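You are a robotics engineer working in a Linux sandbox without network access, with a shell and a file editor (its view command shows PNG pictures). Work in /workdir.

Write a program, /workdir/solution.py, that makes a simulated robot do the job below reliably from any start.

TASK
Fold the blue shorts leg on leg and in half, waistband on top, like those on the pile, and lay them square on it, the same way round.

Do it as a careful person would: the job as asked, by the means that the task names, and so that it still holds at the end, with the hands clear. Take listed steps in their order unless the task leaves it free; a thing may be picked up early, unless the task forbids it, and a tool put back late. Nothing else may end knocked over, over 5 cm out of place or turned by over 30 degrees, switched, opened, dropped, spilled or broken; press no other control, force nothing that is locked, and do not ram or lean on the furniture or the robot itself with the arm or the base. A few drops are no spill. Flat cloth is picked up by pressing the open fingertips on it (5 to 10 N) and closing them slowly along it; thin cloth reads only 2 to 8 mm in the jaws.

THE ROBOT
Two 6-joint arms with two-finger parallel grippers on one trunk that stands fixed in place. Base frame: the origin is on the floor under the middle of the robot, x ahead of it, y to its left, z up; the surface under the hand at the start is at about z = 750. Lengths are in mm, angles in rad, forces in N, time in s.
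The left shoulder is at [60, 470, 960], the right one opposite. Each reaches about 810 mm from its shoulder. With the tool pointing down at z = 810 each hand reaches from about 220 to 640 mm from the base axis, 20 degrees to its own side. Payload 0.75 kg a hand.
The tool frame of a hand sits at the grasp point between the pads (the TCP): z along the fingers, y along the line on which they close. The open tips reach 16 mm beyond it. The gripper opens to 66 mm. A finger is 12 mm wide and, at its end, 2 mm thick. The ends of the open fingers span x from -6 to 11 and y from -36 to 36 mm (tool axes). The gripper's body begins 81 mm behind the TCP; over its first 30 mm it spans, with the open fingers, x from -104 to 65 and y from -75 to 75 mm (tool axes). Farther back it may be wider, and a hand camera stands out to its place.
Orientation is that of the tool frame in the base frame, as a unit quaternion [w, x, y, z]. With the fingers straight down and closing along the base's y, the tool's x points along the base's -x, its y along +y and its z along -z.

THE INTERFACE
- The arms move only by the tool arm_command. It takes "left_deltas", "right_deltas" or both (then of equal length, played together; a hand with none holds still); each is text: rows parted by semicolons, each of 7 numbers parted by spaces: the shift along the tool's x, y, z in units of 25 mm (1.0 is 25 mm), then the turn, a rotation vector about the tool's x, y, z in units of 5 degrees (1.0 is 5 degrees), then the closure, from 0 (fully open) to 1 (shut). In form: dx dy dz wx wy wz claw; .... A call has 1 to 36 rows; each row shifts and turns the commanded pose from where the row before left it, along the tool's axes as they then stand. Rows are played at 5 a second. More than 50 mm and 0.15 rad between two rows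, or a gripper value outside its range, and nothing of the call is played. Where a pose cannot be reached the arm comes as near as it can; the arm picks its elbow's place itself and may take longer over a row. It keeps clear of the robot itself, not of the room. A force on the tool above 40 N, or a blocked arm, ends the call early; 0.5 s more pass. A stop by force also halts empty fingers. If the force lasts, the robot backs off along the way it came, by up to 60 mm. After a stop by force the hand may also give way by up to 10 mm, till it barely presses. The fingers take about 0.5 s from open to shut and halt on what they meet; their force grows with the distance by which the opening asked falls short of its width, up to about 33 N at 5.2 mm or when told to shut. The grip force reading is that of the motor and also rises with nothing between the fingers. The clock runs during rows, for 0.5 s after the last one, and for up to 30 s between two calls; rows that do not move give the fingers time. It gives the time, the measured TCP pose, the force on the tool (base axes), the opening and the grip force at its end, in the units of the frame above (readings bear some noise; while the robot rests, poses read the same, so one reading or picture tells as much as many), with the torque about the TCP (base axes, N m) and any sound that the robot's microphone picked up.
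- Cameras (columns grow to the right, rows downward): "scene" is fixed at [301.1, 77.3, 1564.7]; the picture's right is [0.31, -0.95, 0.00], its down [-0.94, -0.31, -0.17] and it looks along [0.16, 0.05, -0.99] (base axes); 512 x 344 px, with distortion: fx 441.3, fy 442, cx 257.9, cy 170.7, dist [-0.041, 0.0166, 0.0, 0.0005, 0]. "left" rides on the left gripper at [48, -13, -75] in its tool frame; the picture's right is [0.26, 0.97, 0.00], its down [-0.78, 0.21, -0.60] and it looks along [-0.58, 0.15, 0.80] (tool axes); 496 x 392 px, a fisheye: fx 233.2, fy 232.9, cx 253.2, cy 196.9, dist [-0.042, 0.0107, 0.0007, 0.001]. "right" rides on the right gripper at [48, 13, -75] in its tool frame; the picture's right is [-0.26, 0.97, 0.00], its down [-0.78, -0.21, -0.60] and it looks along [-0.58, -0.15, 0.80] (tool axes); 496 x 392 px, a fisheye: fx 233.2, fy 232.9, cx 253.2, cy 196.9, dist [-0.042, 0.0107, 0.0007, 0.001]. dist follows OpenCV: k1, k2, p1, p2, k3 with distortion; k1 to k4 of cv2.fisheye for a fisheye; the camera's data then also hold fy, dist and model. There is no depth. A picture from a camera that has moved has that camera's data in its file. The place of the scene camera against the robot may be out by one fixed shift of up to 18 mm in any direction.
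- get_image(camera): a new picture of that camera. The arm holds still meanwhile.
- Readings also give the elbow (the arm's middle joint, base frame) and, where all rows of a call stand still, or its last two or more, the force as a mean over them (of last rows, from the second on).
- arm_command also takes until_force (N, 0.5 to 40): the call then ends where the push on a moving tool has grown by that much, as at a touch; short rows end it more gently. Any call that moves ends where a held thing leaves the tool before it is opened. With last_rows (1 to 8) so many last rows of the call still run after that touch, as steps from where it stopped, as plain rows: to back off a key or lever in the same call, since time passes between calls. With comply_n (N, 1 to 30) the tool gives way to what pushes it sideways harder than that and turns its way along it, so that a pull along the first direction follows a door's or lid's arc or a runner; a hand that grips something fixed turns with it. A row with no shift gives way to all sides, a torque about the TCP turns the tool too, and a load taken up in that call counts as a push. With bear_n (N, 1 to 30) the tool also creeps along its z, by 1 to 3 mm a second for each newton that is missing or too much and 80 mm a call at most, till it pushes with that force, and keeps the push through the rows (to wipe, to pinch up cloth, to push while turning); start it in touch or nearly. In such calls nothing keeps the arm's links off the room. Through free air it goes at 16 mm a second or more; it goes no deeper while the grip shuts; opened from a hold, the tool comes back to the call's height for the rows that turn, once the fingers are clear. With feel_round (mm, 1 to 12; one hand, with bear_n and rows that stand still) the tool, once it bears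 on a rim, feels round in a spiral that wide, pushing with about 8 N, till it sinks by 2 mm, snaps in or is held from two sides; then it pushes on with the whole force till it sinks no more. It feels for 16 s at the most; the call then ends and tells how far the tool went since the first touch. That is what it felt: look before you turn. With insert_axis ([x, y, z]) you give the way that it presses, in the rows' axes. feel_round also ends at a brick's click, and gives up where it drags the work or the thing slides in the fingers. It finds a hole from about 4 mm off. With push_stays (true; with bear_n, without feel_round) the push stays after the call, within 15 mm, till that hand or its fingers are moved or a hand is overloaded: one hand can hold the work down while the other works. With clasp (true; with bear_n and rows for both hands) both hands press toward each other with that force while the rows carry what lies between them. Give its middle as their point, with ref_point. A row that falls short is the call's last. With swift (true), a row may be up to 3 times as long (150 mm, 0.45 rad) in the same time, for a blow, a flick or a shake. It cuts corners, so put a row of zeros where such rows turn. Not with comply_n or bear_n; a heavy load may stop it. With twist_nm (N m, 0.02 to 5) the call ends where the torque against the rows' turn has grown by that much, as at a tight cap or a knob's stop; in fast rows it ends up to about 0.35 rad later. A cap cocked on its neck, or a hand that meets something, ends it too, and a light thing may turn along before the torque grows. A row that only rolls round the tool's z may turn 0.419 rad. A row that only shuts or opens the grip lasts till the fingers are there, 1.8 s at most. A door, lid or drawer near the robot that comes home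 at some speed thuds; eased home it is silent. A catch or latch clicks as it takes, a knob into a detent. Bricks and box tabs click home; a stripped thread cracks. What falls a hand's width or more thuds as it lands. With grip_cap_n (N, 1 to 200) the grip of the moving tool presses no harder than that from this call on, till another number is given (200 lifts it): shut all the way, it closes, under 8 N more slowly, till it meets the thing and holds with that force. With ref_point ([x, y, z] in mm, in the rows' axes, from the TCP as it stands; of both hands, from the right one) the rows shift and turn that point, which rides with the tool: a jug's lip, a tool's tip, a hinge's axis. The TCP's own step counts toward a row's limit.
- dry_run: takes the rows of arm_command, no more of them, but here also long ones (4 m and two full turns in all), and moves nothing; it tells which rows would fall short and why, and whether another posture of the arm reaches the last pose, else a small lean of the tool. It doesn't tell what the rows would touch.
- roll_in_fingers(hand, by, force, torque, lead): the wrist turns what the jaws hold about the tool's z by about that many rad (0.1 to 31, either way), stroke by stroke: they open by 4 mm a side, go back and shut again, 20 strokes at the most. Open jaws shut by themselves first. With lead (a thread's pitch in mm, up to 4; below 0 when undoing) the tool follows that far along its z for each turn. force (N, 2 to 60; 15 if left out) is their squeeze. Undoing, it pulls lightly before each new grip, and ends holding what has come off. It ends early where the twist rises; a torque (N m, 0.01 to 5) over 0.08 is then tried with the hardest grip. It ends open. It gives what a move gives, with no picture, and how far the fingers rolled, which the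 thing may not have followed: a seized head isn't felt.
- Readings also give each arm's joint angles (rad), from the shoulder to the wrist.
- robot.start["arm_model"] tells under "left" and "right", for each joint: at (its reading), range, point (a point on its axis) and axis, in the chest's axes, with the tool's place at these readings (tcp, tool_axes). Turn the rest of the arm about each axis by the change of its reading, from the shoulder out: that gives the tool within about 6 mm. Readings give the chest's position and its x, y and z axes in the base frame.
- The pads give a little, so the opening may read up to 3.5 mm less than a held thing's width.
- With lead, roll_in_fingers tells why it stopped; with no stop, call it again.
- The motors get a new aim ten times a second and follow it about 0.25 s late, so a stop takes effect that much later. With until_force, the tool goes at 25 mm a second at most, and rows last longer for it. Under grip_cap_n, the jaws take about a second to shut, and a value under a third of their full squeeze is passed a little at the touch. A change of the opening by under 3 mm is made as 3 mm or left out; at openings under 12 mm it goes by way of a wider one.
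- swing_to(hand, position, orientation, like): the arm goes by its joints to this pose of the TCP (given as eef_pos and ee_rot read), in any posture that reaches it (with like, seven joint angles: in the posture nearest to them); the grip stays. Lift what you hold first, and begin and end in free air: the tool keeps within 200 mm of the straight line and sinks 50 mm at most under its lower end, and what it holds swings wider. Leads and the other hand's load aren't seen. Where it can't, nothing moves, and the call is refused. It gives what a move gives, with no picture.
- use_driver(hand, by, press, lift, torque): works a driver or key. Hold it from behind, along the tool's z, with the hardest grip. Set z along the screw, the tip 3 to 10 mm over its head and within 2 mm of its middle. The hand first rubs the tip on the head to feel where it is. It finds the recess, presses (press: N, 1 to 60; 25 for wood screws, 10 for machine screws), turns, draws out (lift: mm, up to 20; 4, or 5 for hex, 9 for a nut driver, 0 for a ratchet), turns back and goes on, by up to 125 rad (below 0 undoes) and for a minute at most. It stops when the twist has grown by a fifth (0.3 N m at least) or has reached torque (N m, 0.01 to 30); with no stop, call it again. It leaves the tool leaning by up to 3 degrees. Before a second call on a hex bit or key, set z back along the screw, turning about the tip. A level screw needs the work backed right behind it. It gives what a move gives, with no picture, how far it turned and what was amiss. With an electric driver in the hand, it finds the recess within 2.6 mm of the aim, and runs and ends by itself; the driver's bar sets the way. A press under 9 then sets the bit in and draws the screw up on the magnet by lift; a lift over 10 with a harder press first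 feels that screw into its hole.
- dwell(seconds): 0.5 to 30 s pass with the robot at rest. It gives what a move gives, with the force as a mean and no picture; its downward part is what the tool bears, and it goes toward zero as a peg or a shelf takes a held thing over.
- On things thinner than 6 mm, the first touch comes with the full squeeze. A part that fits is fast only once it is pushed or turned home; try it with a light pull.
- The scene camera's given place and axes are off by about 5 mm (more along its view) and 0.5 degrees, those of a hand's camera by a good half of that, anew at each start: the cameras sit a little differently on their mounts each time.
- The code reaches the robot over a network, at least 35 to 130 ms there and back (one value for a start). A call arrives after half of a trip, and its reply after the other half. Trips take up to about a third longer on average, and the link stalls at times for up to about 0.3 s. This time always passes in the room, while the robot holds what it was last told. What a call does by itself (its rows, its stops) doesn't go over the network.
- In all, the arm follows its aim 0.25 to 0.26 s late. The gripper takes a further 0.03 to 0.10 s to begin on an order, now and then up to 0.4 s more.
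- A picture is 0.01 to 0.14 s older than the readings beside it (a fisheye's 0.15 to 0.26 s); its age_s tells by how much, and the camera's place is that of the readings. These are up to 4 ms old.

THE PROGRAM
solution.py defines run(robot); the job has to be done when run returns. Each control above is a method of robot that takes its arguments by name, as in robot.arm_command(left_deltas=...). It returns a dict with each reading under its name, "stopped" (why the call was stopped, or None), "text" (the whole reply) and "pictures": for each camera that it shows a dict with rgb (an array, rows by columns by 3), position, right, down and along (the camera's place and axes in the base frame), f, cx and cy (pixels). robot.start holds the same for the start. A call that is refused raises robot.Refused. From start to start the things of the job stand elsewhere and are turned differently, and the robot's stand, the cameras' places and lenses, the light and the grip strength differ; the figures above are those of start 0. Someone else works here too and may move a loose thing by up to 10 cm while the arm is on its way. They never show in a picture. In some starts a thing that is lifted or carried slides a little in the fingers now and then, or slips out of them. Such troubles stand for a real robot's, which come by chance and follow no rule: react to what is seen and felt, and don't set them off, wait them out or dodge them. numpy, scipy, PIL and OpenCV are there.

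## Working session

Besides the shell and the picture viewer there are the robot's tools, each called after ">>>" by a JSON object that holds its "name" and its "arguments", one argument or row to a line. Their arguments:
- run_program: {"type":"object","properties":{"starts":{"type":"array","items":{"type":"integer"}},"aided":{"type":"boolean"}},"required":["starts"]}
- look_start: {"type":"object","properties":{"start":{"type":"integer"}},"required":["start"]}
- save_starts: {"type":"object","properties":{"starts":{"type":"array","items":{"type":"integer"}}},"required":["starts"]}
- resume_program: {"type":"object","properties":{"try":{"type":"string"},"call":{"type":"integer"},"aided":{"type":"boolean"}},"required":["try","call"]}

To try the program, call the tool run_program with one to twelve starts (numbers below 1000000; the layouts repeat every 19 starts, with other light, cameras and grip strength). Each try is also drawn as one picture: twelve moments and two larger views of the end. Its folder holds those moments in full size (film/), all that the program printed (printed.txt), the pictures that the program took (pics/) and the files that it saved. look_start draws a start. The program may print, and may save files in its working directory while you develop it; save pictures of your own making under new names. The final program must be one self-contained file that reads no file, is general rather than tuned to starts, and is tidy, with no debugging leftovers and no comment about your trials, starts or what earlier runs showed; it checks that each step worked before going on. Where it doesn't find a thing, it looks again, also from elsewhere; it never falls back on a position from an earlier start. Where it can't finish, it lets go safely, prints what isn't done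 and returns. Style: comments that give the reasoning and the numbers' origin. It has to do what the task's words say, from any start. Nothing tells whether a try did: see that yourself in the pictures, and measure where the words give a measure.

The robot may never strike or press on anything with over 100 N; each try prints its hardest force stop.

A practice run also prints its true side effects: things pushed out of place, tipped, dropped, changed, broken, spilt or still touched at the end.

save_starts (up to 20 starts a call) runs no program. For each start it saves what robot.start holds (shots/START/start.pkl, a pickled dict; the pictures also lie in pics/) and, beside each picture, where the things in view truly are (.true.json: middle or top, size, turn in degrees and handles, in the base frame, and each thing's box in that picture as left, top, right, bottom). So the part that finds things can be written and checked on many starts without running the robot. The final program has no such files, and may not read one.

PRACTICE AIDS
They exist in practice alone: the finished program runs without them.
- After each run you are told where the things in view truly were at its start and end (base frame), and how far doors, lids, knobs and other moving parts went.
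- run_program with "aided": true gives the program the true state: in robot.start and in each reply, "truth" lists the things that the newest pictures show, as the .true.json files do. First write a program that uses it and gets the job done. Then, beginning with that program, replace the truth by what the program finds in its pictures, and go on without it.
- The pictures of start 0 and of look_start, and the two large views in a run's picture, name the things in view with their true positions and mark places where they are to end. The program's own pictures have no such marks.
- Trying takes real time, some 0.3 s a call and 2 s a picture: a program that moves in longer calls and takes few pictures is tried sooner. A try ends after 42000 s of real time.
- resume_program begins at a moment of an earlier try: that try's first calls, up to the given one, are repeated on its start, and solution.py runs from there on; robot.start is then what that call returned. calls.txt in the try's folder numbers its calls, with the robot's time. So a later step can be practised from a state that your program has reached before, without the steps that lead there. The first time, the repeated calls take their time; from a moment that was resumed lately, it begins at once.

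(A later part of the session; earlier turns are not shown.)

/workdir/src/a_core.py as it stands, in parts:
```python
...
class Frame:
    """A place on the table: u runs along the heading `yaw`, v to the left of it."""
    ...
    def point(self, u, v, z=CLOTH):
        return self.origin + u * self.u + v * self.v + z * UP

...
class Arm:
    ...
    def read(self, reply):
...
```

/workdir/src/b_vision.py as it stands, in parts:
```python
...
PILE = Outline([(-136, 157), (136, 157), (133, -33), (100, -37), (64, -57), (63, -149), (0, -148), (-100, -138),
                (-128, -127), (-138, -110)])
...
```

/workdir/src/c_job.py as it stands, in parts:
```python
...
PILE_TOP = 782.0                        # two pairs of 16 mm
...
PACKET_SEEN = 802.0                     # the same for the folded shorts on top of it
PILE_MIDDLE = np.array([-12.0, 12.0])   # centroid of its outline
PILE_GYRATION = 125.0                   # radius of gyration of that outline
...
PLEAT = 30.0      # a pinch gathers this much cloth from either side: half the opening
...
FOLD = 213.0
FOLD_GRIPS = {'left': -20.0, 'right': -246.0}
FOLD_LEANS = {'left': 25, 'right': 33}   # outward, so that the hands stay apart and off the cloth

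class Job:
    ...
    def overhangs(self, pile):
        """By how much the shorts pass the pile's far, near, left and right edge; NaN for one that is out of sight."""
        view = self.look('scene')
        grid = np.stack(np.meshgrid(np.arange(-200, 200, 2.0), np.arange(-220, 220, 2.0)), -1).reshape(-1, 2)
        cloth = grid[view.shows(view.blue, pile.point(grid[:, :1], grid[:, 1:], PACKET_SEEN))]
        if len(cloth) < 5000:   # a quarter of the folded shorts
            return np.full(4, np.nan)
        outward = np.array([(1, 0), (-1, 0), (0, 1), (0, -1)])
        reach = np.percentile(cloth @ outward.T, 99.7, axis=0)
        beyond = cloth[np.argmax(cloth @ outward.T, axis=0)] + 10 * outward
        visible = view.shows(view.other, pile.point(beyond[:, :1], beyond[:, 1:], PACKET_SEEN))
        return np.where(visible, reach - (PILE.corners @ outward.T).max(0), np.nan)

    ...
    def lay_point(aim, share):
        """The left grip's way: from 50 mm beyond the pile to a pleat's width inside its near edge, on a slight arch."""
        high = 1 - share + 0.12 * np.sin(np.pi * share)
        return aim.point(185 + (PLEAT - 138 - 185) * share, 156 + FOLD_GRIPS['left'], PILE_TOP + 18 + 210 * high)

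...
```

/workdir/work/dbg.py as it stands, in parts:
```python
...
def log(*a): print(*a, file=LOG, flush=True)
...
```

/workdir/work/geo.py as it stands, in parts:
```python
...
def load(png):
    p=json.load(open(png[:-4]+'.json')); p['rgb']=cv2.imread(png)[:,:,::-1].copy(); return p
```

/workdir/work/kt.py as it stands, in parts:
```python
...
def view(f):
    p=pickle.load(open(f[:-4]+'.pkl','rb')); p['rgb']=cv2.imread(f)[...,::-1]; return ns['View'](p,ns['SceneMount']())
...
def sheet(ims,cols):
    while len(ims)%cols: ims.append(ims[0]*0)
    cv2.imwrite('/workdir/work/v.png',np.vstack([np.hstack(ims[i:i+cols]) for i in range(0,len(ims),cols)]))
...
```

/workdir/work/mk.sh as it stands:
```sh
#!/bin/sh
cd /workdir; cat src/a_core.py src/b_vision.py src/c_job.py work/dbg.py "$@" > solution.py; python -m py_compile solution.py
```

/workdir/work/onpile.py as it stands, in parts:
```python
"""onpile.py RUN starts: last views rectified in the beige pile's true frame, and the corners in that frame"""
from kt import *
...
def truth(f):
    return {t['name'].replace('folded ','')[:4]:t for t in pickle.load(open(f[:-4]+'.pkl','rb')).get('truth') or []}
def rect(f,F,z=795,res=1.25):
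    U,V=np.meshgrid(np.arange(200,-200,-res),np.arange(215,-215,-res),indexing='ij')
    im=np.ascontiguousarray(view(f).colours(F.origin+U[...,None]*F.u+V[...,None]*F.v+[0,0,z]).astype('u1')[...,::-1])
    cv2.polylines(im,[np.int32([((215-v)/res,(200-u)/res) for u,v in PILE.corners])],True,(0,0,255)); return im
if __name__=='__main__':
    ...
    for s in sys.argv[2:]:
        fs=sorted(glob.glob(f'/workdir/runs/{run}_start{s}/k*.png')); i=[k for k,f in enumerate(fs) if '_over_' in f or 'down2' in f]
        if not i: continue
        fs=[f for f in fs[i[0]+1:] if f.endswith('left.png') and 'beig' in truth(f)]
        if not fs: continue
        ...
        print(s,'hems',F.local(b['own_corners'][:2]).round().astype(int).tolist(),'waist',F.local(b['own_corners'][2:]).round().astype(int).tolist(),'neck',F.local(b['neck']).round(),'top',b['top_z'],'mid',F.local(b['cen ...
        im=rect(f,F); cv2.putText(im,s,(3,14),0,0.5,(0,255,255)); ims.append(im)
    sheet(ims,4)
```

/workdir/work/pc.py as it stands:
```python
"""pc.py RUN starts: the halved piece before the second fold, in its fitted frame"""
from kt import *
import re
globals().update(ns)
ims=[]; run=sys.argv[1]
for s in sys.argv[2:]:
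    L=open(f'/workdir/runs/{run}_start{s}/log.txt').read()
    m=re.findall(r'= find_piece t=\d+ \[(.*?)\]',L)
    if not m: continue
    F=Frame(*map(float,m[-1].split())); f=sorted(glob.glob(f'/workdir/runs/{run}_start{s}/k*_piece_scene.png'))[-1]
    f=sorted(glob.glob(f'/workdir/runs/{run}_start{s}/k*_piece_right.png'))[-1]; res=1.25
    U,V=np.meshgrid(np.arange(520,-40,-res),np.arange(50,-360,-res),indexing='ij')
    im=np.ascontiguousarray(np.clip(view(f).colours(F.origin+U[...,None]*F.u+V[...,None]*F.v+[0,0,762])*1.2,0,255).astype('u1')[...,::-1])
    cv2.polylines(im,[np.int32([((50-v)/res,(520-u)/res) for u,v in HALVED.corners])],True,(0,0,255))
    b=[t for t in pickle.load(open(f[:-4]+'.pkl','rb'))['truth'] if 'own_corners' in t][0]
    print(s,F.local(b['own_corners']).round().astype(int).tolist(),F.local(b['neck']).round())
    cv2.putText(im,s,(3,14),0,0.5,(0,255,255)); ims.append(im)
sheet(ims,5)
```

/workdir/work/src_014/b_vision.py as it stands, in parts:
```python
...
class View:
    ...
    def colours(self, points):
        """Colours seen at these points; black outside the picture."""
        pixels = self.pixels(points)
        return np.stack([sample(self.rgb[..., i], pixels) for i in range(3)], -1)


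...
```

View /workdir/work/v.png

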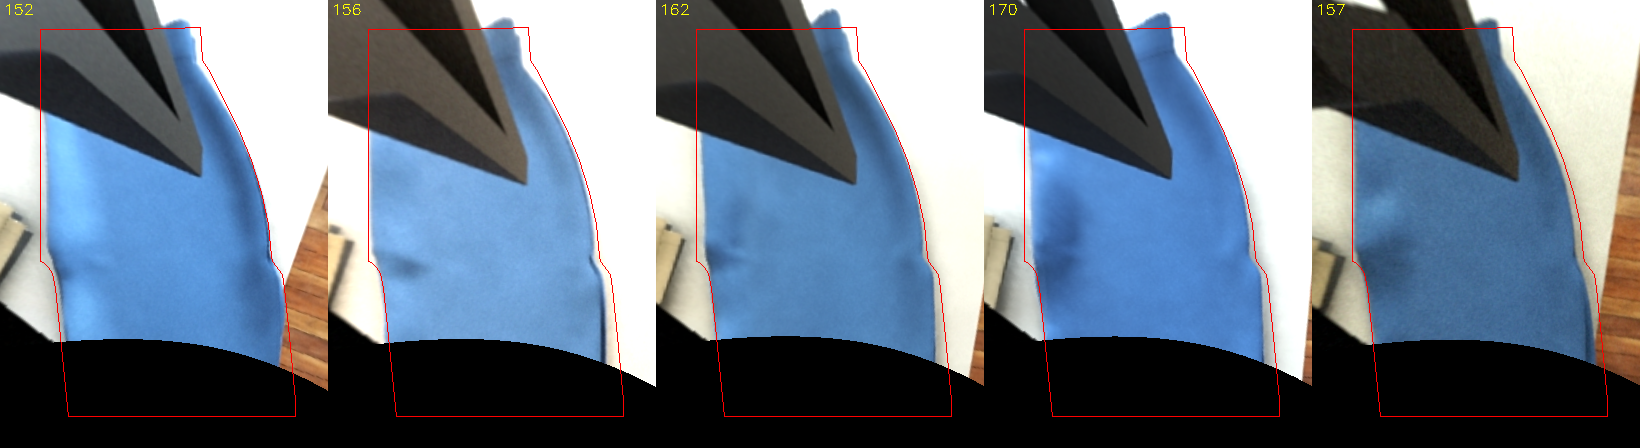

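```bash
cd /workdir/work; python - <<'E'
import json,glob
S=set()
for f in glob.glob('/workdir/shots/*/pics/000_*.true.json'):
    J=json.load(open(f))
    for t in J['things']:
        if 'folded' in t['name']: S.add((t['name'],tuple(t['size'])))
print(S); print({k:v for k,v in J.items() if k!='things'})
from kt import *
globals().update(ns)
from onpile import truth
ims=[]
for s in (152,156,162):
  for f in sorted(glob.glob(f'/workdir/runs/015_start{s}/k*_pile_left.png'))[1:2]+sorted(glob.glob(f'/workdir/runs/015_start{s}/k*_appr_scene.png'))[2:3]:
    T=truth(f); F=Frame(*T['beig']['centre'][:2],T['beig']['yaw']+90); res=0.9
    U,V=np.meshgrid(np.arange(190,-190,-res),np.arange(205,-205,-res),indexing='ij')
    im=np.ascontiguousarray(view(f).colours(F.origin+U[...,None]*F.u+V[...,None]*F.v+[0,0,778]).astype('u1')[...,::-1])
    cv2.polylines(im,[np.int32([((205-v)/res,(190-u)/res) for u,v in PILE.corners])],True,(0,0,255))
    cv2.polylines(im,[np.int32([((205-v)/res,(190-u)/res) for u,v in [(139,158.5),(139,-158.5),(-139,-158.5),(-139,158.5)]])],True,(0,255,0))
    ims.append(im)
sheet(ims[::2]+ims[1::2],3)
E
```

```text
{('folded grey shorts', (317.0, 278.0, 16.0)), ('folded beige shorts', (317.0, 278.0, 16.0))}
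{'time_s': 0.0}
```

View /workdir/work/v.png

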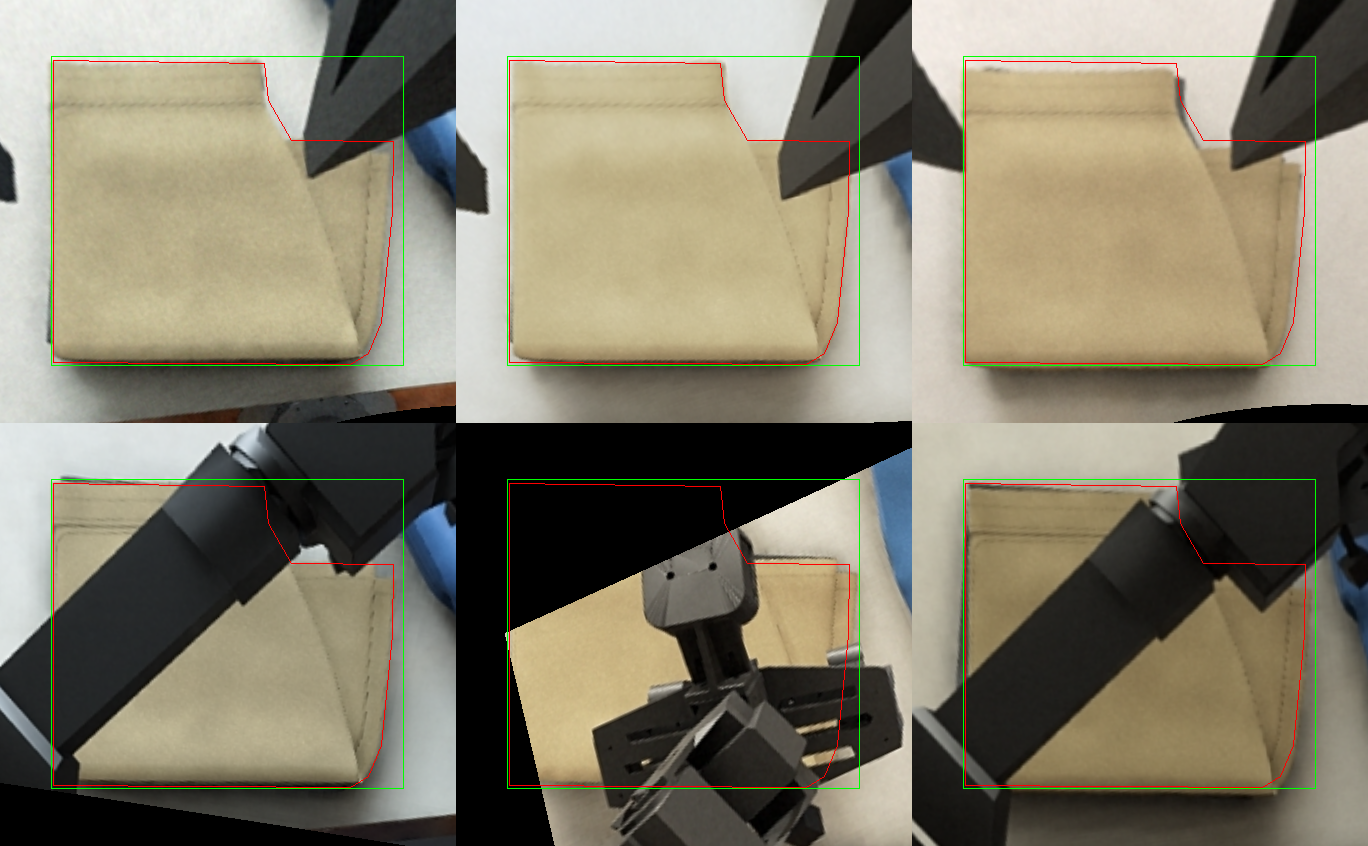

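```bash
cd /workdir; python - <<'E'
p='src/c_job.py'; s=open(p).read()
s=s.replace("FOLD_GRIPS = {'left': -20.0, 'right': -246.0}","FOLD_GRIPS = {'left': -20.0, 'right': -258.0}")
s=s.replace("FOLD_LEANS = ","SPLAY = 14.0   # hanging plumb, the legs lose their splay; a sideways drift of the lay restores it\nFOLD_LEANS = ")
s=s.replace("        return aim.point(185 + (PLEAT - 138 - 185) * share, 156 + FOLD_GRIPS['left'], PILE_TOP + 18 + 210 * high)",
"        return aim.point(185 + (PLEAT - 138 - 185) * share, 158 + FOLD_GRIPS['left'] - SPLAY * (1 - share), PILE_TOP + 18 + 210 * high)")
s=s.replace("reach - (PILE.corners @ outward.T).max(0), np.nan)","reach - np.repeat(PILE_SIZE, 2) / 2, np.nan)")
s=s.replace("PILE_MIDDLE = ","PILE_SIZE = np.array([278.0, 317.0])    # length and width of a folded pair\nPILE_MIDDLE = ")
open(p,'w').write(s)
E
work/mk.sh; cd work; python - <<'E'
s=open('onpile.py').read()
s=s.replace("if '_over_' in f or 'down2' in f","if '_over_' in f").replace("fs[i[0]+1:]","fs[i[0]+1:]")
s=s.replace("True,(0,0,255)); return im","True,(0,0,255)); cv2.rectangle(im,(int((215-158.5)/res),int((200-139)/res)),(int((215+158.5)/res),int((200+139)/res)),(0,255,0)); return im")
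s=s.replace("        im=rect(f,F);","""        L=open(f'/workdir/runs/{run}_start{s}/log.txt').read(); print('     ',*re.findall(r'= overhangs t=\\d+ (.*)',L),*re.findall(r'^span (\\d+)',L,re.M),*re.findall(r'^(!!.*|done.*)',L,re.M))
        im=rect(f,F);""")
open('onpile.py','w').write(s)
E
```

```text
(no output)
```

>>> {"name": "run_program", "arguments": {
  "starts": [188,171,172,173,175,176,179,185],
  "aided": true
}}

```text
start 188: the program ran to its end; ended at 193 s after 129 calls; force stops 0; side effects: shorts pile was pushed out of place; picture: runs/017_start188/film.png
truly, at the start (base frame, mm): blue shorts middle [448.0, 135.0, 753.0], its own corners (two of the hem, then the upper outer ends) [[227.0, -194.0, 756.0], [194.0, 439.0, 756.0], [679.0, 346.0, 757.0], [699.0, -47.0, 760.0]], the middle of its top edge [689.0, 147.0, 753.0], 100% lying open; folded beige shorts middle [383.0, 646.0, 774.0], turned -90.0 degrees; folded grey shorts middle [375.0, 634.0, 758.0], turned -93.0 degrees
truly, at the end (base frame, mm): blue shorts middle [475.0, 658.0, 790.0], its own corners (two of the hem, then the upper outer ends) [[519.0, 473.0, 781.0], [425.0, 527.0, 790.0], [620.0, 573.0, 792.0], [563.0, 598.0, 812.0]], the middle of its top edge [641.0, 754.0, 752.0], 33% lying open; folded beige shorts middle [484.0, 609.0, 774.0], turned -120.0 degrees; folded grey shorts middle [490.0, 621.0, 758.0], turned -124.0 degrees; iron heat dial middle [315.0, 991.0, 939.0], turned to 0.0 degrees (shut 0.0, open 270.0); iron middle [300.0, 991.0, 936.0], turned 0.0 degrees
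truly, parts that move: iron heat dial turns from 0 (shut) to 270 (open) degrees: 0 at the start, 0 to 0 on the way, 0 at the end
Not done: the pile is not back in its place

start 171: the program ran to its end; ended at 217 s after 148 calls; force stops 0; side effects: none; picture: runs/017_start171/film.png
truly, at the start (base frame, mm): blue shorts middle [498.0, 135.0, 753.0], its own corners (two of the hem, then the upper outer ends) [[277.0, -194.0, 756.0], [244.0, 439.0, 756.0], [729.0, 346.0, 757.0], [749.0, -47.0, 760.0]], the middle of its top edge [739.0, 147.0, 753.0], 100% lying open; folded beige shorts middle [402.0, 659.0, 774.0], turned -93.0 degrees; folded grey shorts middle [393.0, 651.0, 758.0], turned -96.0 degrees
truly, at the end (base frame, mm): blue shorts middle [396.0, 680.0, 791.0], its own corners (two of the hem, then the upper outer ends) [[441.0, 517.0, 784.0], [441.0, 514.0, 794.0], [547.0, 598.0, 785.0], [535.0, 601.0, 812.0]], the middle of its top edge [570.0, 785.0, 800.0], 31% lying open; folded beige shorts middle [408.0, 663.0, 774.0], turned -98.0 degrees; folded grey shorts middle [401.0, 675.0, 758.0], turned -103.0 degrees; iron heat dial middle [365.0, 991.0, 939.0], turned to 0.0 degrees (shut 0.0, open 270.0); iron middle [350.0, 991.0, 936.0], turned 0.0 degrees
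truly, parts that move: iron heat dial turns from 0 (shut) to 270 (open) degrees: 0 at the start, 0 to 0 on the way, 0 at the end
Done: the shorts lie folded on the pile.

start 172: the program ran to its end; ended at 198 s after 127 calls; force stops 0; side effects: none; picture: runs/017_start172/film.png
truly, at the start (base frame, mm): blue shorts middle [494.0, -110.0, 753.0], its own corners (two of the hem, then the upper outer ends) [[304.0, -458.0, 756.0], [213.0, 170.0, 756.0], [705.0, 121.0, 756.0], [761.0, -269.0, 760.0]], the middle of its top edge [733.0, -76.0, 753.0], 100% lying open
truly, at the end (base frame, mm): blue shorts middle [372.0, 475.0, 791.0], its own corners (two of the hem, then the upper outer ends) [[397.0, 332.0, 783.0], [423.0, 305.0, 795.0], [523.0, 396.0, 784.0], [514.0, 404.0, 809.0]], the middle of its top edge [540.0, 589.0, 794.0], 31% lying open; folded beige shorts middle [386.0, 459.0, 774.0], turned -93.0 degrees; folded grey shorts middle [379.0, 461.0, 758.0], turned -95.0 degrees; iron heat dial middle [315.0, 791.0, 939.0], turned to 0.0 degrees (shut 0.0, open 270.0); iron middle [300.0, 791.0, 936.0], turned 0.0 degrees
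truly, parts that move: iron heat dial turns from 0 (shut) to 270 (open) degrees: 0 at the start, 0 to 0 on the way, 0 at the end
Done: the shorts lie folded on the pile.

start 173: the program ran to its end; ended at 192 s after 127 calls; force stops 0; side effects: none; picture: runs/017_start173/film.png
truly, at the start (base frame, mm): blue shorts middle [462.0, 64.0, 753.0], its own corners (two of the hem, then the upper outer ends) [[215.0, -246.0, 756.0], [233.0, 388.0, 756.0], [709.0, 256.0, 757.0], [698.0, -137.0, 760.0]], the middle of its top edge [704.0, 57.0, 753.0], 100% lying open; folded beige shorts middle [424.0, 645.0, 774.0], turned -88.0 degrees; folded grey shorts middle [417.0, 631.0, 758.0], turned -91.0 degrees
truly, at the end (base frame, mm): blue shorts middle [422.0, 672.0, 792.0], its own corners (two of the hem, then the upper outer ends) [[482.0, 486.0, 769.0], [495.0, 497.0, 796.0], [556.0, 640.0, 783.0], [555.0, 617.0, 803.0]], the middle of its top edge [546.0, 815.0, 804.0], 30% lying open; folded beige shorts middle [429.0, 650.0, 774.0], turned -91.0 degrees; folded grey shorts middle [419.0, 656.0, 758.0], turned -95.0 degrees; iron heat dial middle [315.0, 991.0, 939.0], turned to 0.0 degrees (shut 0.0, open 270.0); iron middle [300.0, 991.0, 936.0], turned 0.0 degrees
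truly, parts that move: iron heat dial turns from 0 (shut) to 270 (open) degrees: 0 at the start, 0 to 0 on the way, 0 at the end
Done: the shorts lie folded on the pile.

start 175: the program ran to its end; ended at 221 s after 148 calls; force stops 0; side effects: none; picture: runs/017_start175/film.png
truly, at the start (base frame, mm): blue shorts middle [448.0, -65.0, 753.0], its own corners (two of the hem, then the upper outer ends) [[227.0, -394.0, 756.0], [194.0, 239.0, 756.0], [679.0, 146.0, 757.0], [699.0, -247.0, 760.0]], the middle of its top edge [689.0, -53.0, 753.0], 100% lying open; folded beige shorts middle [447.0, 428.0, 774.0], turned -93.0 degrees
truly, at the end (base frame, mm): blue shorts middle [445.0, 454.0, 791.0], its own corners (two of the hem, then the upper outer ends) [[477.0, 287.0, 783.0], [475.0, 281.0, 795.0], [596.0, 379.0, 766.0], [584.0, 367.0, 804.0]], the middle of its top edge [619.0, 559.0, 802.0], 31% lying open; folded beige shorts middle [455.0, 438.0, 774.0], turned -101.0 degrees; folded grey shorts middle [448.0, 446.0, 758.0], turned -103.0 degrees; iron heat dial middle [315.0, 791.0, 939.0], turned to 0.0 degrees (shut 0.0, open 270.0); iron middle [300.0, 791.0, 936.0], turned 0.0 degrees
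truly, parts that move: iron heat dial turns from 0 (shut) to 270 (open) degrees: 0 at the start, 0 to 0 on the way, 0 at the end
Done: the shorts lie folded on the pile.

start 176: the program ran to its end; ended at 210 s after 132 calls; force stops 0; side effects: none; picture: runs/017_start176/film.png
truly, at the start (base frame, mm): blue shorts middle [484.0, 105.0, 753.0], its own corners (two of the hem, then the upper outer ends) [[261.0, -223.0, 756.0], [232.0, 410.0, 757.0], [716.0, 314.0, 757.0], [734.0, -78.0, 760.0]], the middle of its top edge [726.0, 116.0, 753.0], 100% lying open; folded beige shorts middle [482.0, 640.0, 774.0], turned -83.0 degrees; folded grey shorts middle [477.0, 631.0, 758.0], turned -86.0 degrees
truly, at the end (base frame, mm): blue shorts middle [468.0, 663.0, 791.0], its own corners (two of the hem, then the upper outer ends) [[554.0, 516.0, 783.0], [569.0, 504.0, 790.0], [612.0, 609.0, 785.0], [613.0, 627.0, 803.0]], the middle of its top edge [600.0, 808.0, 787.0], 31% lying open; folded beige shorts middle [482.0, 644.0, 774.0], turned -85.0 degrees; iron heat dial middle [365.0, 991.0, 939.0], turned to 0.0 degrees (shut 0.0, open 270.0); iron middle [350.0, 991.0, 936.0], turned 0.0 degrees
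truly, parts that move: iron heat dial turns from 0 (shut) to 270 (open) degrees: 0 at the start, 0 to 0 on the way, 0 at the end
Done: the shorts lie folded on the pile.

start 179: the program ran to its end; ended at 221 s after 139 calls; force stops 0; side effects: none; picture: runs/017_start179/film.png
truly, at the start (base frame, mm): blue shorts middle [431.0, 17.0, 753.0], its own corners (two of the hem, then the upper outer ends) [[192.0, -299.0, 756.0], [194.0, 335.0, 756.0], [673.0, 215.0, 756.0], [671.0, -179.0, 760.0]], the middle of its top edge [673.0, 16.0, 753.0], 100% lying open
truly, at the end (base frame, mm): blue shorts middle [357.0, 605.0, 792.0], its own corners (two of the hem, then the upper outer ends) [[430.0, 422.0, 766.0], [444.0, 428.0, 792.0], [494.0, 591.0, 783.0], [493.0, 576.0, 807.0]], the middle of its top edge [464.0, 768.0, 799.0], 31% lying open; folded beige shorts middle [364.0, 587.0, 774.0], turned -86.0 degrees; iron heat dial middle [315.0, 941.0, 939.0], turned to 0.0 degrees (shut 0.0, open 270.0); iron middle [300.0, 941.0, 936.0], turned 0.0 degrees
truly, parts that move: iron heat dial turns from 0 (shut) to 270 (open) degrees: 0 at the start, 0 to 0 on the way, 0 at the end
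Done: the shorts lie folded on the pile.

start 185: the program ran to its end; ended at 223 s after 131 calls; force stops 0; side effects: none; picture: runs/017_start185/film.png
truly, at the start (base frame, mm): blue shorts middle [449.0, -97.0, 753.0], its own corners (two of the hem, then the upper outer ends) [[230.0, -428.0, 756.0], [193.0, 205.0, 756.0], [678.0, 115.0, 757.0], [701.0, -277.0, 760.0]], the middle of its top edge [690.0, -83.0, 753.0], 100% lying open
truly, at the end (base frame, mm): blue shorts middle [404.0, 521.0, 791.0], its own corners (two of the hem, then the upper outer ends) [[434.0, 361.0, 784.0], [426.0, 347.0, 796.0], [553.0, 425.0, 781.0], [540.0, 440.0, 809.0]], the middle of its top edge [583.0, 619.0, 791.0], 31% lying open; folded beige shorts middle [412.0, 492.0, 774.0], turned -102.0 degrees; folded grey shorts middle [407.0, 493.0, 758.0], turned -104.0 degrees; iron heat dial middle [315.0, 791.0, 939.0], turned to 0.0 degrees (shut 0.0, open 270.0); iron middle [300.0, 791.0, 936.0], turned 0.0 degrees
truly, parts that move: iron heat dial turns from 0 (shut) to 270 (open) degrees: 0 at the start, 0 to 0 on the way, 0 at the end
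Done: the shorts lie folded on the pile.
```

```bash
cd /workdir/work; python onpile.py 017 188 171 172 173 175 176 179 185; grep -h '>>' ../runs/017_*/text.txt | cut -c1-200 | sort | uniq -c | sort -rn | head
```

```text
188 hems [[103, -96], [-3, -98]] waist [[138, 41], [76, 32]] neck [ 60. 205.] top 816.0 mid [-30.  36.]
      [nan nan nan 1.5] [nan nan nan 1.5] 230 !! STOPPED 56.1 ['left', 'right'] fell short !! FAILED Trouble('the pile is not back in its place')
171 hems [[65, -139], [67, -143]] waist [[153, -39], [142, -39]] neck [139. 149.] top 813.0 mid [-10.  13.]
      [  5.    nan  -2.5 -26.5] [  3.    nan -14.5 -16.5] [  3.    nan -14.5 -16.5] 234 234 done 217.1
172 hems [[27, -127], [56, -151]] waist [[146, -51], [137, -44]] neck [146. 142.] top 814.0 mid [-11.  13.]
      [ 5.   nan  nan -8.5] [ 5.   nan  nan -8.5] 231 done 197.3
173 hems [[59, -159], [74, -151]] waist [[129, -5], [128, -29]] neck [110. 169.] top 811.0 mid [-7. 20.]
      [-7.   nan  5.5 -2.5] [-7.   nan  5.5 -2.5] 232 done 191.9
175 hems [[52, -143], [51, -150]] waist [[150, -30], [139, -44]] neck [135. 151.] top 811.0 mid [-14.  13.]
      [  1.    nan  -4.5 -22.5] [ -3.    nan -12.5 -14.5] [ -3.    nan -12.5 -14.5] 230 230 done 220.6
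176 hems [[58, -134], [71, -147]] waist [[124, -47], [126, -29]] neck [128. 153.] top 811.0 mid [-16.  19.]
      [ -5.    nan  -8.5 -12.5] [ -5.   -9.   -8.5 -12.5] 228 !! STOPPED 160.1 ['right'] stopped in row 6 (right hand): the held thing left the tool; the commanded pose is now the measured one done 209.4
179 hems [[61, -167], [76, -163]] waist [[132, -3], [131, -18]] neck [110. 175.] top 813.0 mid [-3. 17.]
      [-25.  -13.   15.5  -0.5] [-5.   nan 11.5  3.5] [-7.   nan  9.5  3.5] 227 227 done 220.9
185 hems [[50, -123], [46, -138]] waist [[152, -34], [136, -22]] neck [139. 162.] top 819.0 mid [-14.  27.]
      [ 3.   nan -6.5  nan] [ 3.   nan -4.5  nan] 219 done 223.1
      1    >> stopped in row 6 (right hand): the held thing left the tool; the commanded pose is now the measured one
      1    >> left hand out of reach, approached as far as the arm can: row 15 (row 15: the arm is stretched; short by 9.0 mm and 0.035 rad)
```

View /workdir/work/v.png

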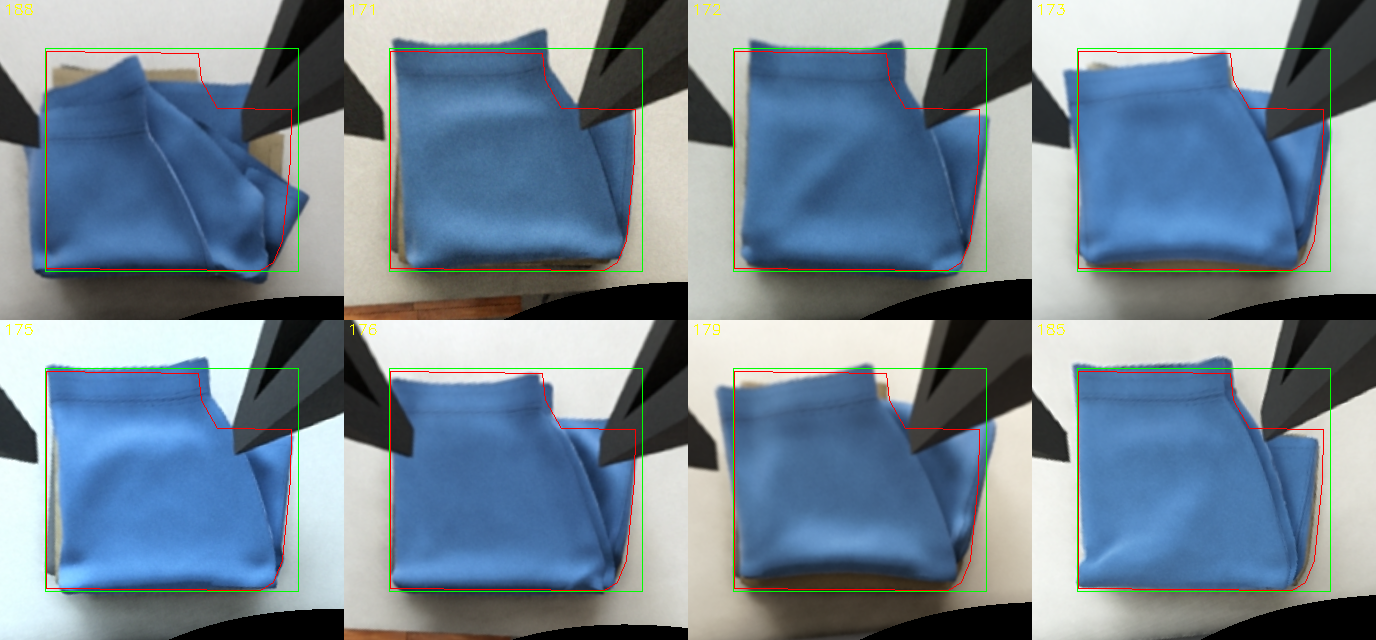

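```bash
cd /workdir; grep -v '^  = fit' runs/017_start188/log.txt | cut -c1-170 | sed -n 5,200p; grep -n -B4 -A4 'stretched' runs/017_start188/text.txt | cut -c1-300
```

```text
  = calibrate [203.5 123.6   2.7] [0.15, 0.2, 0.26, 0.24, 0.28, 0.2, 0.19]
= survey t=5 [203.5 123.6   2.7]
= meeting_line t=5 [208.   90.2  12.7]
= approach t=8 True
touch t=13.2 l tip=[246. 272. 750.] off=[ 5. -4. 10.] F=[-1.  0.  9.] roll=-24.1 gap=0.0 sq=24.8
touch t=16.6 r tip=[258. -19. 755.] off=[ 3.  5. 10.] F=[-1. -5. 11.] roll=24.6 gap=0.0 sq=23.2
rise t=18.5 l tip=[251. 197. 750.] off=[6. 2. 9.] F=[-2.  8. 13.] roll=-24.1 gap=0.0 sq=24.3
rise t=18.5 r tip=[263.   8. 755.] off=[ 8.  2. 11.] F=[-4. -9.  9.] roll=24.6 gap=0.0 sq=22.9
= meeting_line t=20 [208.   90.2  12.7]
  # gap blue  [[217, -164, 752], [169, 355, 752], [663, 346, 755], [698, -49, 759]] neck [689.0, 148.0, 753.0] top 766.0
touch t=28.4 r tip=[261.  88. 755.] off=[ 2. 11.  7.] F=[ -3. -10.   9.] roll=0.7 gap=65.6 sq=0.1
= gather t=31 True
pinch t=31.2 r tip=[263.  89. 756.] off=[ 4. 12.  7.] F=[ 0. -2.  9.] roll=0.9 gap=8.2 sq=22.1
touch t=36.3 l tip=[598. 302. 751.] off=[ 3. -6.  8.] F=[-14.   5.  11.] roll=-1.2 gap=0.0 sq=25.0
rise t=38.1 l tip=[526. 379. 750.] off=[ 10. -18.   8.] F=[10. -5.  8.] roll=-2.6 gap=0.0 sq=25.1
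  # seat blue  [[235, -135, 765], [147, 321, 765], [582, 429, 755], [691, 49, 759]] neck [639.0, 239.0, 752.0] top 788.0
= find_waist t=41 [171.6 114.2  15.4]
touch t=48.6 l tip=[595. 223. 752.] off=[13.  5.  7.] F=[-12.   6.  10.] roll=-0.5 gap=65.6 sq=0.1
= gather t=51 True
pinch t=51.4 l tip=[596. 223. 752.] off=[15.  4.  7.] F=[ 4. -1. 10.] roll=-0.8 gap=6.1 sq=24.3
!! STOPPED 56.1 ['left', 'right'] fell short
top t=56.1 l tip=[ 676.   -1. 1043.] off=[0. 0. 0.] F=[-5.  4. -2.] roll=-59.4 gap=5.4 sq=22.2
top t=56.1 r tip=[ 383. -257. 1053.] off=[0. 0. 0.] F=[ 1.  1. -4.] roll=1.9 gap=7.5 sq=20.2
  # top blue  [[352, -315, 822], [351, -51, 762], [754, 31, 882], [742, -27, 897]] neck [688.0, 35.0, 1060.0] top 1075.0
down t=59.0 l tip=[608. 236. 761.] off=[ 8. -6.  7.] F=[ 4. -2.  4.] roll=-1.9 gap=5.4 sq=23.1
down t=59.0 r tip=[240. 141. 765.] off=[ 8. -2. 12.] F=[ 1. -5.  4.] roll=21.4 gap=7.5 sq=20.3
  # down blue  [[247, -89, 766], [348, -34, 752], [742, 117, 755], [690, 85, 776]] neck [648.0, 250.0, 784.0] top 794.0
rise t=66.2 l tip=[592. 273. 777.] off=[  2.  -3. -11.] F=[18. -7. -3.] roll=-0.6 gap=26.9 sq=0.1
rise t=66.2 r tip=[230. 175. 795.] off=[ 5. -3.  8.] F=[ -3. -17.   2.] roll=21.6 gap=26.5 sq=0.0
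  # piece blue  [[248, -96, 767], [348, -35, 752], [740, 122, 756], [688, 93, 777]] neck [636.0, 279.0, 759.0] top 792.0
= find_piece t=70 [219.5 164.8   4.3]
touch t=79.0 r tip=[494. -17. 761.] off=[-2. 12.  8.] F=[-9. -7. 10.] roll=0.1 gap=66.0 sq=0.1
rise t=81.2 r tip=[ 504. -180.  760.] off=[-3. 31.  4.] F=[6. 6. 8.] roll=-0.1 gap=66.0 sq=0.1
  # piece blue  [[272, -282, 765], [364, -206, 752], [729, 10, 756], [679, -31, 775]] neck [601.0, 146.0, 762.0] top 789.0
= find_piece t=86 [205.7 -30.7  13.5]
= make_room t=86 [205.7 -30.7  13.5]
= find_pile t=90 [379.  647.6  -0.7]
  = plan_push [  0.4   2.3 456.8]
push left [379.  647.6  -0.7] [365. 190.  -7.]
  = plan_push [  0.4   2.3 456.8]
touch t=106.4 l tip=[369. 837. 749.] off=[13. -1.  4.] F=[-2.  0.  5.] roll=0.4 gap=65.6 sq=0.1
rise t=112.9 l tip=[388. 392. 758.] off=[-2. -9. -7.] F=[ 6. -4. -4.] roll=2.3 gap=65.6 sq=0.0
  # pile beige [380.0, 183.0, 774.0] -4.0
  # pile grey  [370.0, 194.0, 758.0] -8.0
= find_pile t=118 [373.5 186.2  -4.9]
  = plan_push [  0.9 -19.    1.2]
= push_to t=118 [373.5 186.2  -4.9]
= park_pile t=118 [373.5 186.2  -4.9]
= find_piece t=120 [228.3 -23.8  15. ]
  # appr blue  [[272, -282, 765], [364, -206, 752], [729, 10, 756], [679, -31, 776]] neck [601.0, 146.0, 762.0] top 789.0
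= approach t=125 True
touch t=128.7 l tip=[441.  11. 757.] off=[ 6. -4.  7.] F=[-5.  6.  8.] roll=0.3 gap=65.6 sq=0.1
touch t=132.1 r tip=[ 504. -216.  760.] off=[1. 3. 7.] F=[-8. -3. 10.] roll=-0.5 gap=66.0 sq=0.0
= gather t=135 True
pinch t=135.3 l tip=[446.   9. 757.] off=[10. -5.  7.] F=[-6.  4. 11.] roll=0.5 gap=7.5 sq=30.5
= gather t=138 True
pinch t=138.0 r tip=[ 508. -213.  759.] off=[5. 6. 7.] F=[-6. -2. 10.] roll=-1.6 gap=7.5 sq=21.5
  # top2 blue  [[497, 82, 794], [557, 92, 923], [612, 189, 812], [603, 179, 873]] neck [602.0, 360.0, 886.0] top 1071.0
  # top2 beige [382.0, 185.0, 774.0] -2.0
  # top2 grey  [370.0, 194.0, 758.0] -7.0
span 230.46669621725295 [373.5 186.2  -4.9]
top2 t=142.4 l tip=[ 546.  296. 1053.] off=[-2. -0.  3.] F=[11. -3.  0.] roll=46.5 gap=7.1 sq=29.3
top2 t=142.4 r tip=[ 522.   66. 1053.] off=[-7.  0.  3.] F=[ -9. -14.  -5.] roll=-46.7 gap=6.8 sq=18.9
down2 t=150.0 l tip=[274. 334. 797.] off=[ 8. -7.  8.] F=[ 2.  0. -0.] roll=7.8 gap=7.1 sq=28.8
down2 t=150.0 r tip=[254. 106. 803.] off=[17.  1. 17.] F=[3. 2. 7.] roll=-8.2 gap=7.1 sq=20.9
  # over blue  [[482, 85, 780], [377, 88, 792], [521, 221, 793], [462, 215, 808]] neck [448.0, 389.0, 752.0] top 822.0
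= overhangs t=150 [nan nan nan 1.5]
rise t=152.4 l tip=[265. 336. 826.] off=[-1. -5.  2.] F=[-1. -1. -6.] roll=6.1 gap=26.2 sq=0.1
rise t=152.4 r tip=[243.  97. 809.] off=[  6.  -7. -12.] F=[ 2.  2. -5.] roll=-7.1 gap=26.2 sq=0.1
= fold_onto t=156 [373.5 186.2  -4.9]
  # pile blue  [[482, 85, 779], [376, 87, 791], [521, 221, 792], [459, 214, 812]] neck [449.0, 388.0, 752.0] top 816.0
= find_pile t=160 [353.  195.3 -10.4]
= overhangs t=163 [nan nan nan 1.5]
push right [373.5 186.2  -4.9] [379.  647.6  -0.7]
  = plan_push [  0.2   8.4 460.7]
touch t=179.0 l tip=[354.   1. 751.] off=[11. -0.  4.] F=[-1.  2.  8.] roll=-1.8 gap=66.0 sq=0.0
rise t=185.9 l tip=[332. 484. 758.] off=[-8. 12. -7.] F=[ 4.  0. -5.] roll=-0.2 gap=66.0 sq=0.0
  # pile blue  [[519, 473, 781], [425, 527, 790], [620, 573, 792], [563, 598, 812]] neck [641.0, 754.0, 752.0] top 816.0
  # pile beige [484.0, 609.0, 774.0] -30.0
  # pile grey  [490.0, 621.0, 758.0] -34.0
= find_pile t=190 [448.1 620.3 -53.5]
  = plan_push [  0.1 -15.    0. ]
= push_to t=190 [456.8 599.7 -47.9]
!! FAILED Trouble('the pile is not back in its place')
28-47.1 7 ['bear_n', 'insert_axis'] | l want=[581. 211. 756.] read=[594. 216. 753.] true=[594. 224. 752.] F=[-7.  4.  7.] gap=65.6
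29-48.6 4 ['bear_n', 'insert_axis'] | l want=[581. 211. 746.] read=[595. 216. 753.] true=[595. 223. 752.] F=[-12.   6.  10.] gap=65.6
30-51.4 8 ['bear_n', 'insert_axis'] | l want=[581. 211. 745.] read=[596. 215. 753.] true=[596. 223. 752.] F=[ 4. -1. 10.] gap=6.1
31-52.4 2 [] | l want=[597. 215. 812.] read=[598. 217. 790.] true=[597. 225. 790.] F=[-0. -0. -5.] gap=5.8 | r want=[235.  99. 815.] read=[240. 100. 797.] true=[245.  88. 794.] F=[ 5. 15. -4.] gap=7.5
32:   >> left hand out of reach, approached as far as the arm can: row 15 (row 15: the arm is stretched; short by 9.0 mm and 0.035 rad)
33-56.1 20 [] | l want=[680. -19. 951.] read=[ 676.  -11. 1041.] true=[ 676.   -1. 1043.] F=[-5.  4. -2.] gap=5.4 | r want=[ 395. -242. 1011.] read=[ 387. -248. 1054.] true=[ 383. -257. 1053.] F=[ 1.  1. -4.] gap=7.5
34-59.0 9 ['swift'] | l want=[600. 234. 754.] read=[608. 228. 761.] true=[608. 236. 761.] F=[ 4. -2.  4.] gap=5.4 | r want=[226. 155. 759.] read=[234. 153. 770.] true=[240. 141. 765.] F=[ 1. -5.  4.] gap=7.5
35-64.8 1 [] | l want=[600. 234. 754.] read=[607. 230. 759.] true=[606. 237. 758.] F=[-3.  1.  1.] gap=26.9 | r want=[226. 155. 759.] read=[235. 155. 770.] true=[241. 143. 765.] F=[ 0. -3.  4.] gap=26.5
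36-66.2 4 [] | l want=[591. 268. 789.] read=[593. 265. 778.] true=[592. 273. 777.] F=[18. -7. -3.] gap=26.9 | r want=[217. 189. 794.] read=[223. 186. 801.] true=[230. 175. 795.] F=[ -3. -17.   2.] gap=26.5
```

```bash
cd /workdir; grep -B3 -A4 'left the tool' runs/017_start176/text.txt | cut -c1-300; cd work; python pc.py 017 188 171 172 173 175 176 179 185;  for s in 171 172 173 175 176 179 185; do echo == $s; sed -n '/= park_pile/,/^down2.* r /p' ../runs/017_start$s/log.txt | grep -E '^(= find_piece|touch|pinch|  # top2)' | cut -c1-150; done
```

```text
152.2 4 ['bear_n', 'insert_axis'] | r want=[ 482. -222.  750.] read=[ 484. -221.  757.] true=[ 490. -226.  768.] F=[-5. -2.  9.] gap=65.7
153.6 4 ['bear_n', 'insert_axis'] | r want=[ 482. -222.  750.] read=[ 484. -221.  757.] true=[ 490. -226.  768.] F=[-6. -3.  9.] gap=65.7
157.1 8 ['bear_n', 'insert_axis'] | l want=[426.   1. 748.] read=[439.  -2. 756.] true=[438.  -0. 766.] F=[-5.  5.  9.] gap=8.0
   >> stopped in row 6 (right hand): the held thing left the tool; the commanded pose is now the measured one
160.1 8 ['bear_n', 'insert_axis'] | r want=[ 482. -222.  750.] read=[ 487. -218.  758.] true=[ 493. -223.  769.] F=[ 0. -0.  2.] gap=19.8
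161.9 2 ['bear_n', 'insert_axis'] | r want=[ 487. -218.  751.] read=[ 487. -217.  758.] true=[ 493. -222.  769.] F=[-11.  -4.  11.] gap=6.5
162.9 2 [] | l want=[440.  -2. 816.] read=[447.   3. 809.] true=[446.   5. 820.] F=[ 0. -0. -6.] gap=8.0 | r want=[ 488. -217.  816.] read=[ 490. -219.  808.] true=[ 495. -224.  819.] F=[11.  4. -5.] gap=6.5
166.1 13 [] | l want=[ 559.  314. 1039.] read=[ 558.  315. 1041.] true=[ 556.  321. 1052.] F=[11. -3.  1.] gap=8.0 | r want=[ 564.  101. 1039.] read=[ 559.  101. 1034.] true=[ 566.   92. 1045.] F=[-16. -12.  -3.] gap=6.1
188 [[-25, -261], [84, -211], [492, -97], [433, -124]] [404.  68.]
171 [[7, -288], [21, -294], [489, -166], [485, -173]] [470.  16.]
172 [[13, -281], [20, -288], [495, -181], [490, -177]] [480.  11.]
173 [[-3, -308], [13, -313], [470, -147], [468, -169]] [436.  25.]
175 [[1, -287], [21, -291], [489, -166], [483, -187]] [474.   6.]
176 [[-4, -283], [-7, -290], [468, -194], [475, -173]] [463.   5.]
179 [[-7, -307], [6, -307], [464, -153], [461, -162]] [436.  25.]
185 [[-1, -281], [12, -286], [485, -179], [477, -179]] [470.   8.]
== 171
= find_piece t=133 [192.7 -34.7  12.7]
touch t=141.9 l tip=[406.  -9. 758.] off=[ 7. -2.  7.] F=[-4.  4.  9.] roll=0.4 gap=65.9 sq=0.1
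touch t=146.6 r tip=[ 462. -239.  766.] off=[ 5. -0.  7.] F=[-6. -4.  9.] roll=-0.6 gap=65.9 sq=0.2
pinch t=150.5 l tip=[416.  -8. 758.] off=[16. -1.  7.] F=[1. 0. 9.] roll=0.9 gap=7.0 sq=16.0
pinch t=153.9 r tip=[ 465. -237.  766.] off=[8. 2. 7.] F=[-4. -2.  9.] roll=-1.4 gap=8.1 sq=20.9
  # top2 blue  [[512, 41, 857], [542, 29, 862], [565, 139, 780], [606, 128, 800]] neck [621.0, 311.0, 807.0] top 1074.0
== 172
= find_piece t=126 [201.6 -27.2  10.9]
touch t=135.3 l tip=[418.  -9. 758.] off=[ 7. -5.  7.] F=[-4.  4.  8.] roll=0.3 gap=65.7 sq=0.0
touch t=140.2 r tip=[ 463. -238.  764.] off=[2. 3. 7.] F=[-5. -1. 11.] roll=-0.7 gap=65.4 sq=0.1
pinch t=144.2 l tip=[424.  -8. 758.] off=[13. -4.  7.] F=[ 1. -2.  8.] roll=0.6 gap=3.7 sq=29.1
pinch t=147.1 r tip=[ 466. -236.  765.] off=[5. 5. 7.] F=[-3. -2. 10.] roll=-1.2 gap=8.1 sq=19.2
  # top2 blue  [[476, 65, 879], [518, 34, 858], [560, 126, 791], [593, 130, 807]] neck [614.0, 308.0, 804.0] top 1065.0
== 173
= find_piece t=118 [244.9  16.3   1.9]
touch t=128.7 l tip=[459.   2. 758.] off=[ 6. -3.  7.] F=[-7.  6.  8.] roll=-0.1 gap=65.8 sq=0.1
touch t=133.6 r tip=[ 470. -233.  764.] off=[ 1. -1.  7.] F=[-8. -2. 10.] roll=-0.5 gap=66.0 sq=0.2
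pinch t=137.3 l tip=[464.   3. 758.] off=[11. -3.  7.] F=[-0.  2.  8.] roll=0.5 gap=5.9 sq=22.5
pinch t=141.5 r tip=[ 474. -230.  765.] off=[5. 2. 7.] F=[-2. -1. 10.] roll=-1.2 gap=5.3 sq=32.9
  # top2 blue  [[490, 31, 850], [537, 23, 844], [568, 166, 795], [620, 142, 823]] neck [627.0, 327.0, 846.0] top 1059.0
== 175
= find_piece t=130 [205.3 -24.2  11. ]
touch t=139.7 l tip=[418.  -7. 757.] off=[16. -1.  7.] F=[-4.  4.  8.] roll=0.9 gap=66.0 sq=0.1
touch t=144.3 r tip=[ 467. -234.  764.] off=[1. 2. 7.] F=[-7. -3. 10.] roll=-1.2 gap=66.0 sq=0.1
pinch t=148.3 l tip=[424.  -8. 759.] off=[22. -2.  7.] F=[ 2.  2. 10.] roll=1.2 gap=4.6 sq=27.0
pinch t=162.4 r tip=[ 470. -233.  764.] off=[4. 3. 7.] F=[-5. -2.  9.] roll=-1.7 gap=6.9 sq=12.7
  # top2 blue  [[507, 55, 858], [529, 47, 865], [588, 160, 781], [619, 145, 807]] neck [645.0, 324.0, 820.0] top 1074.0
== 176
= find_piece t=137 [216.1 -29.4  14.3]
touch t=147.3 l tip=[430.   0. 765.] off=[ 5. -2.  7.] F=[-6.  6.  9.] roll=0.3 gap=65.4 sq=0.0
touch t=153.6 r tip=[ 490. -226.  768.] off=[2. 1. 7.] F=[-6. -3.  9.] roll=-0.5 gap=65.7 sq=0.0
pinch t=157.1 l tip=[438.  -0. 766.] off=[12. -2.  7.] F=[-5.  5.  9.] roll=0.9 gap=8.0 sq=25.0
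pinch t=161.9 r tip=[ 493. -222.  769.] off=[0. 1. 7.] F=[-11.  -4.  11.] roll=-1.1 gap=6.5 sq=19.4
  # top2 blue  [[533, 75, 843], [558, 65, 830], [610, 167, 797], [630, 185, 811]] neck [632.0, 354.0, 828.0] top 1066.0
== 179
= find_piece t=128 [241.    5.6   6.9]
touch t=137.9 l tip=[459.   7. 760.] off=[ 4. -2.  7.] F=[-8.  7.  9.] roll=0.4 gap=65.9 sq=0.0
touch t=142.8 r tip=[ 487. -222.  766.] off=[-3.  3.  7.] F=[-10.  -3.   8.] roll=-0.4 gap=65.9 sq=0.0
pinch t=153.4 l tip=[468.   6. 760.] off=[13. -3.  7.] F=[-3.  5. 10.] roll=1.7 gap=3.0 sq=31.7
pinch t=157.2 r tip=[ 491. -220.  766.] off=[2. 5. 7.] F=[-2.  0.  9.] roll=-1.0 gap=8.5 sq=21.2
  # top2 blue  [[471, 18, 850], [506, 9, 852], [538, 169, 804], [581, 151, 817]] neck [604.0, 335.0, 847.0] top 1060.0
== 185
= find_piece t=126 [198.  -56.8  17.8]
touch t=134.8 l tip=[411. -11. 757.] off=[ 8. -3.  7.] F=[-4.  4.  9.] roll=0.6 gap=65.8 sq=0.1
touch t=138.2 r tip=[ 483. -235.  760.] off=[1. 2. 7.] F=[-5. -1.  7.] roll=-0.4 gap=65.8 sq=0.1
pinch t=155.3 l tip=[403.  -7. 790.] off=[0. 0. 0.] F=[ 3. -4. -5.] roll=-0.4 gap=65.5 sq=0.1
touch t=161.5 l tip=[412. -23. 758.] off=[ 8. -4.  7.] F=[-5.  6.  9.] roll=0.2 gap=65.5 sq=0.1
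pinch t=165.6 l tip=[416. -27. 758.] off=[12. -8.  7.] F=[0. 2. 9.] roll=0.7 gap=7.0 sq=25.6
pinch t=169.6 r tip=[ 487. -234.  760.] off=[5. 4. 7.] F=[ 1. -0. 10.] roll=-1.6 gap=7.7 sq=26.8
  # top2 blue  [[495, 55, 866], [523, 36, 874], [575, 142, 788], [610, 150, 817]] neck [639.0, 304.0, 829.0] top 1078.0
```

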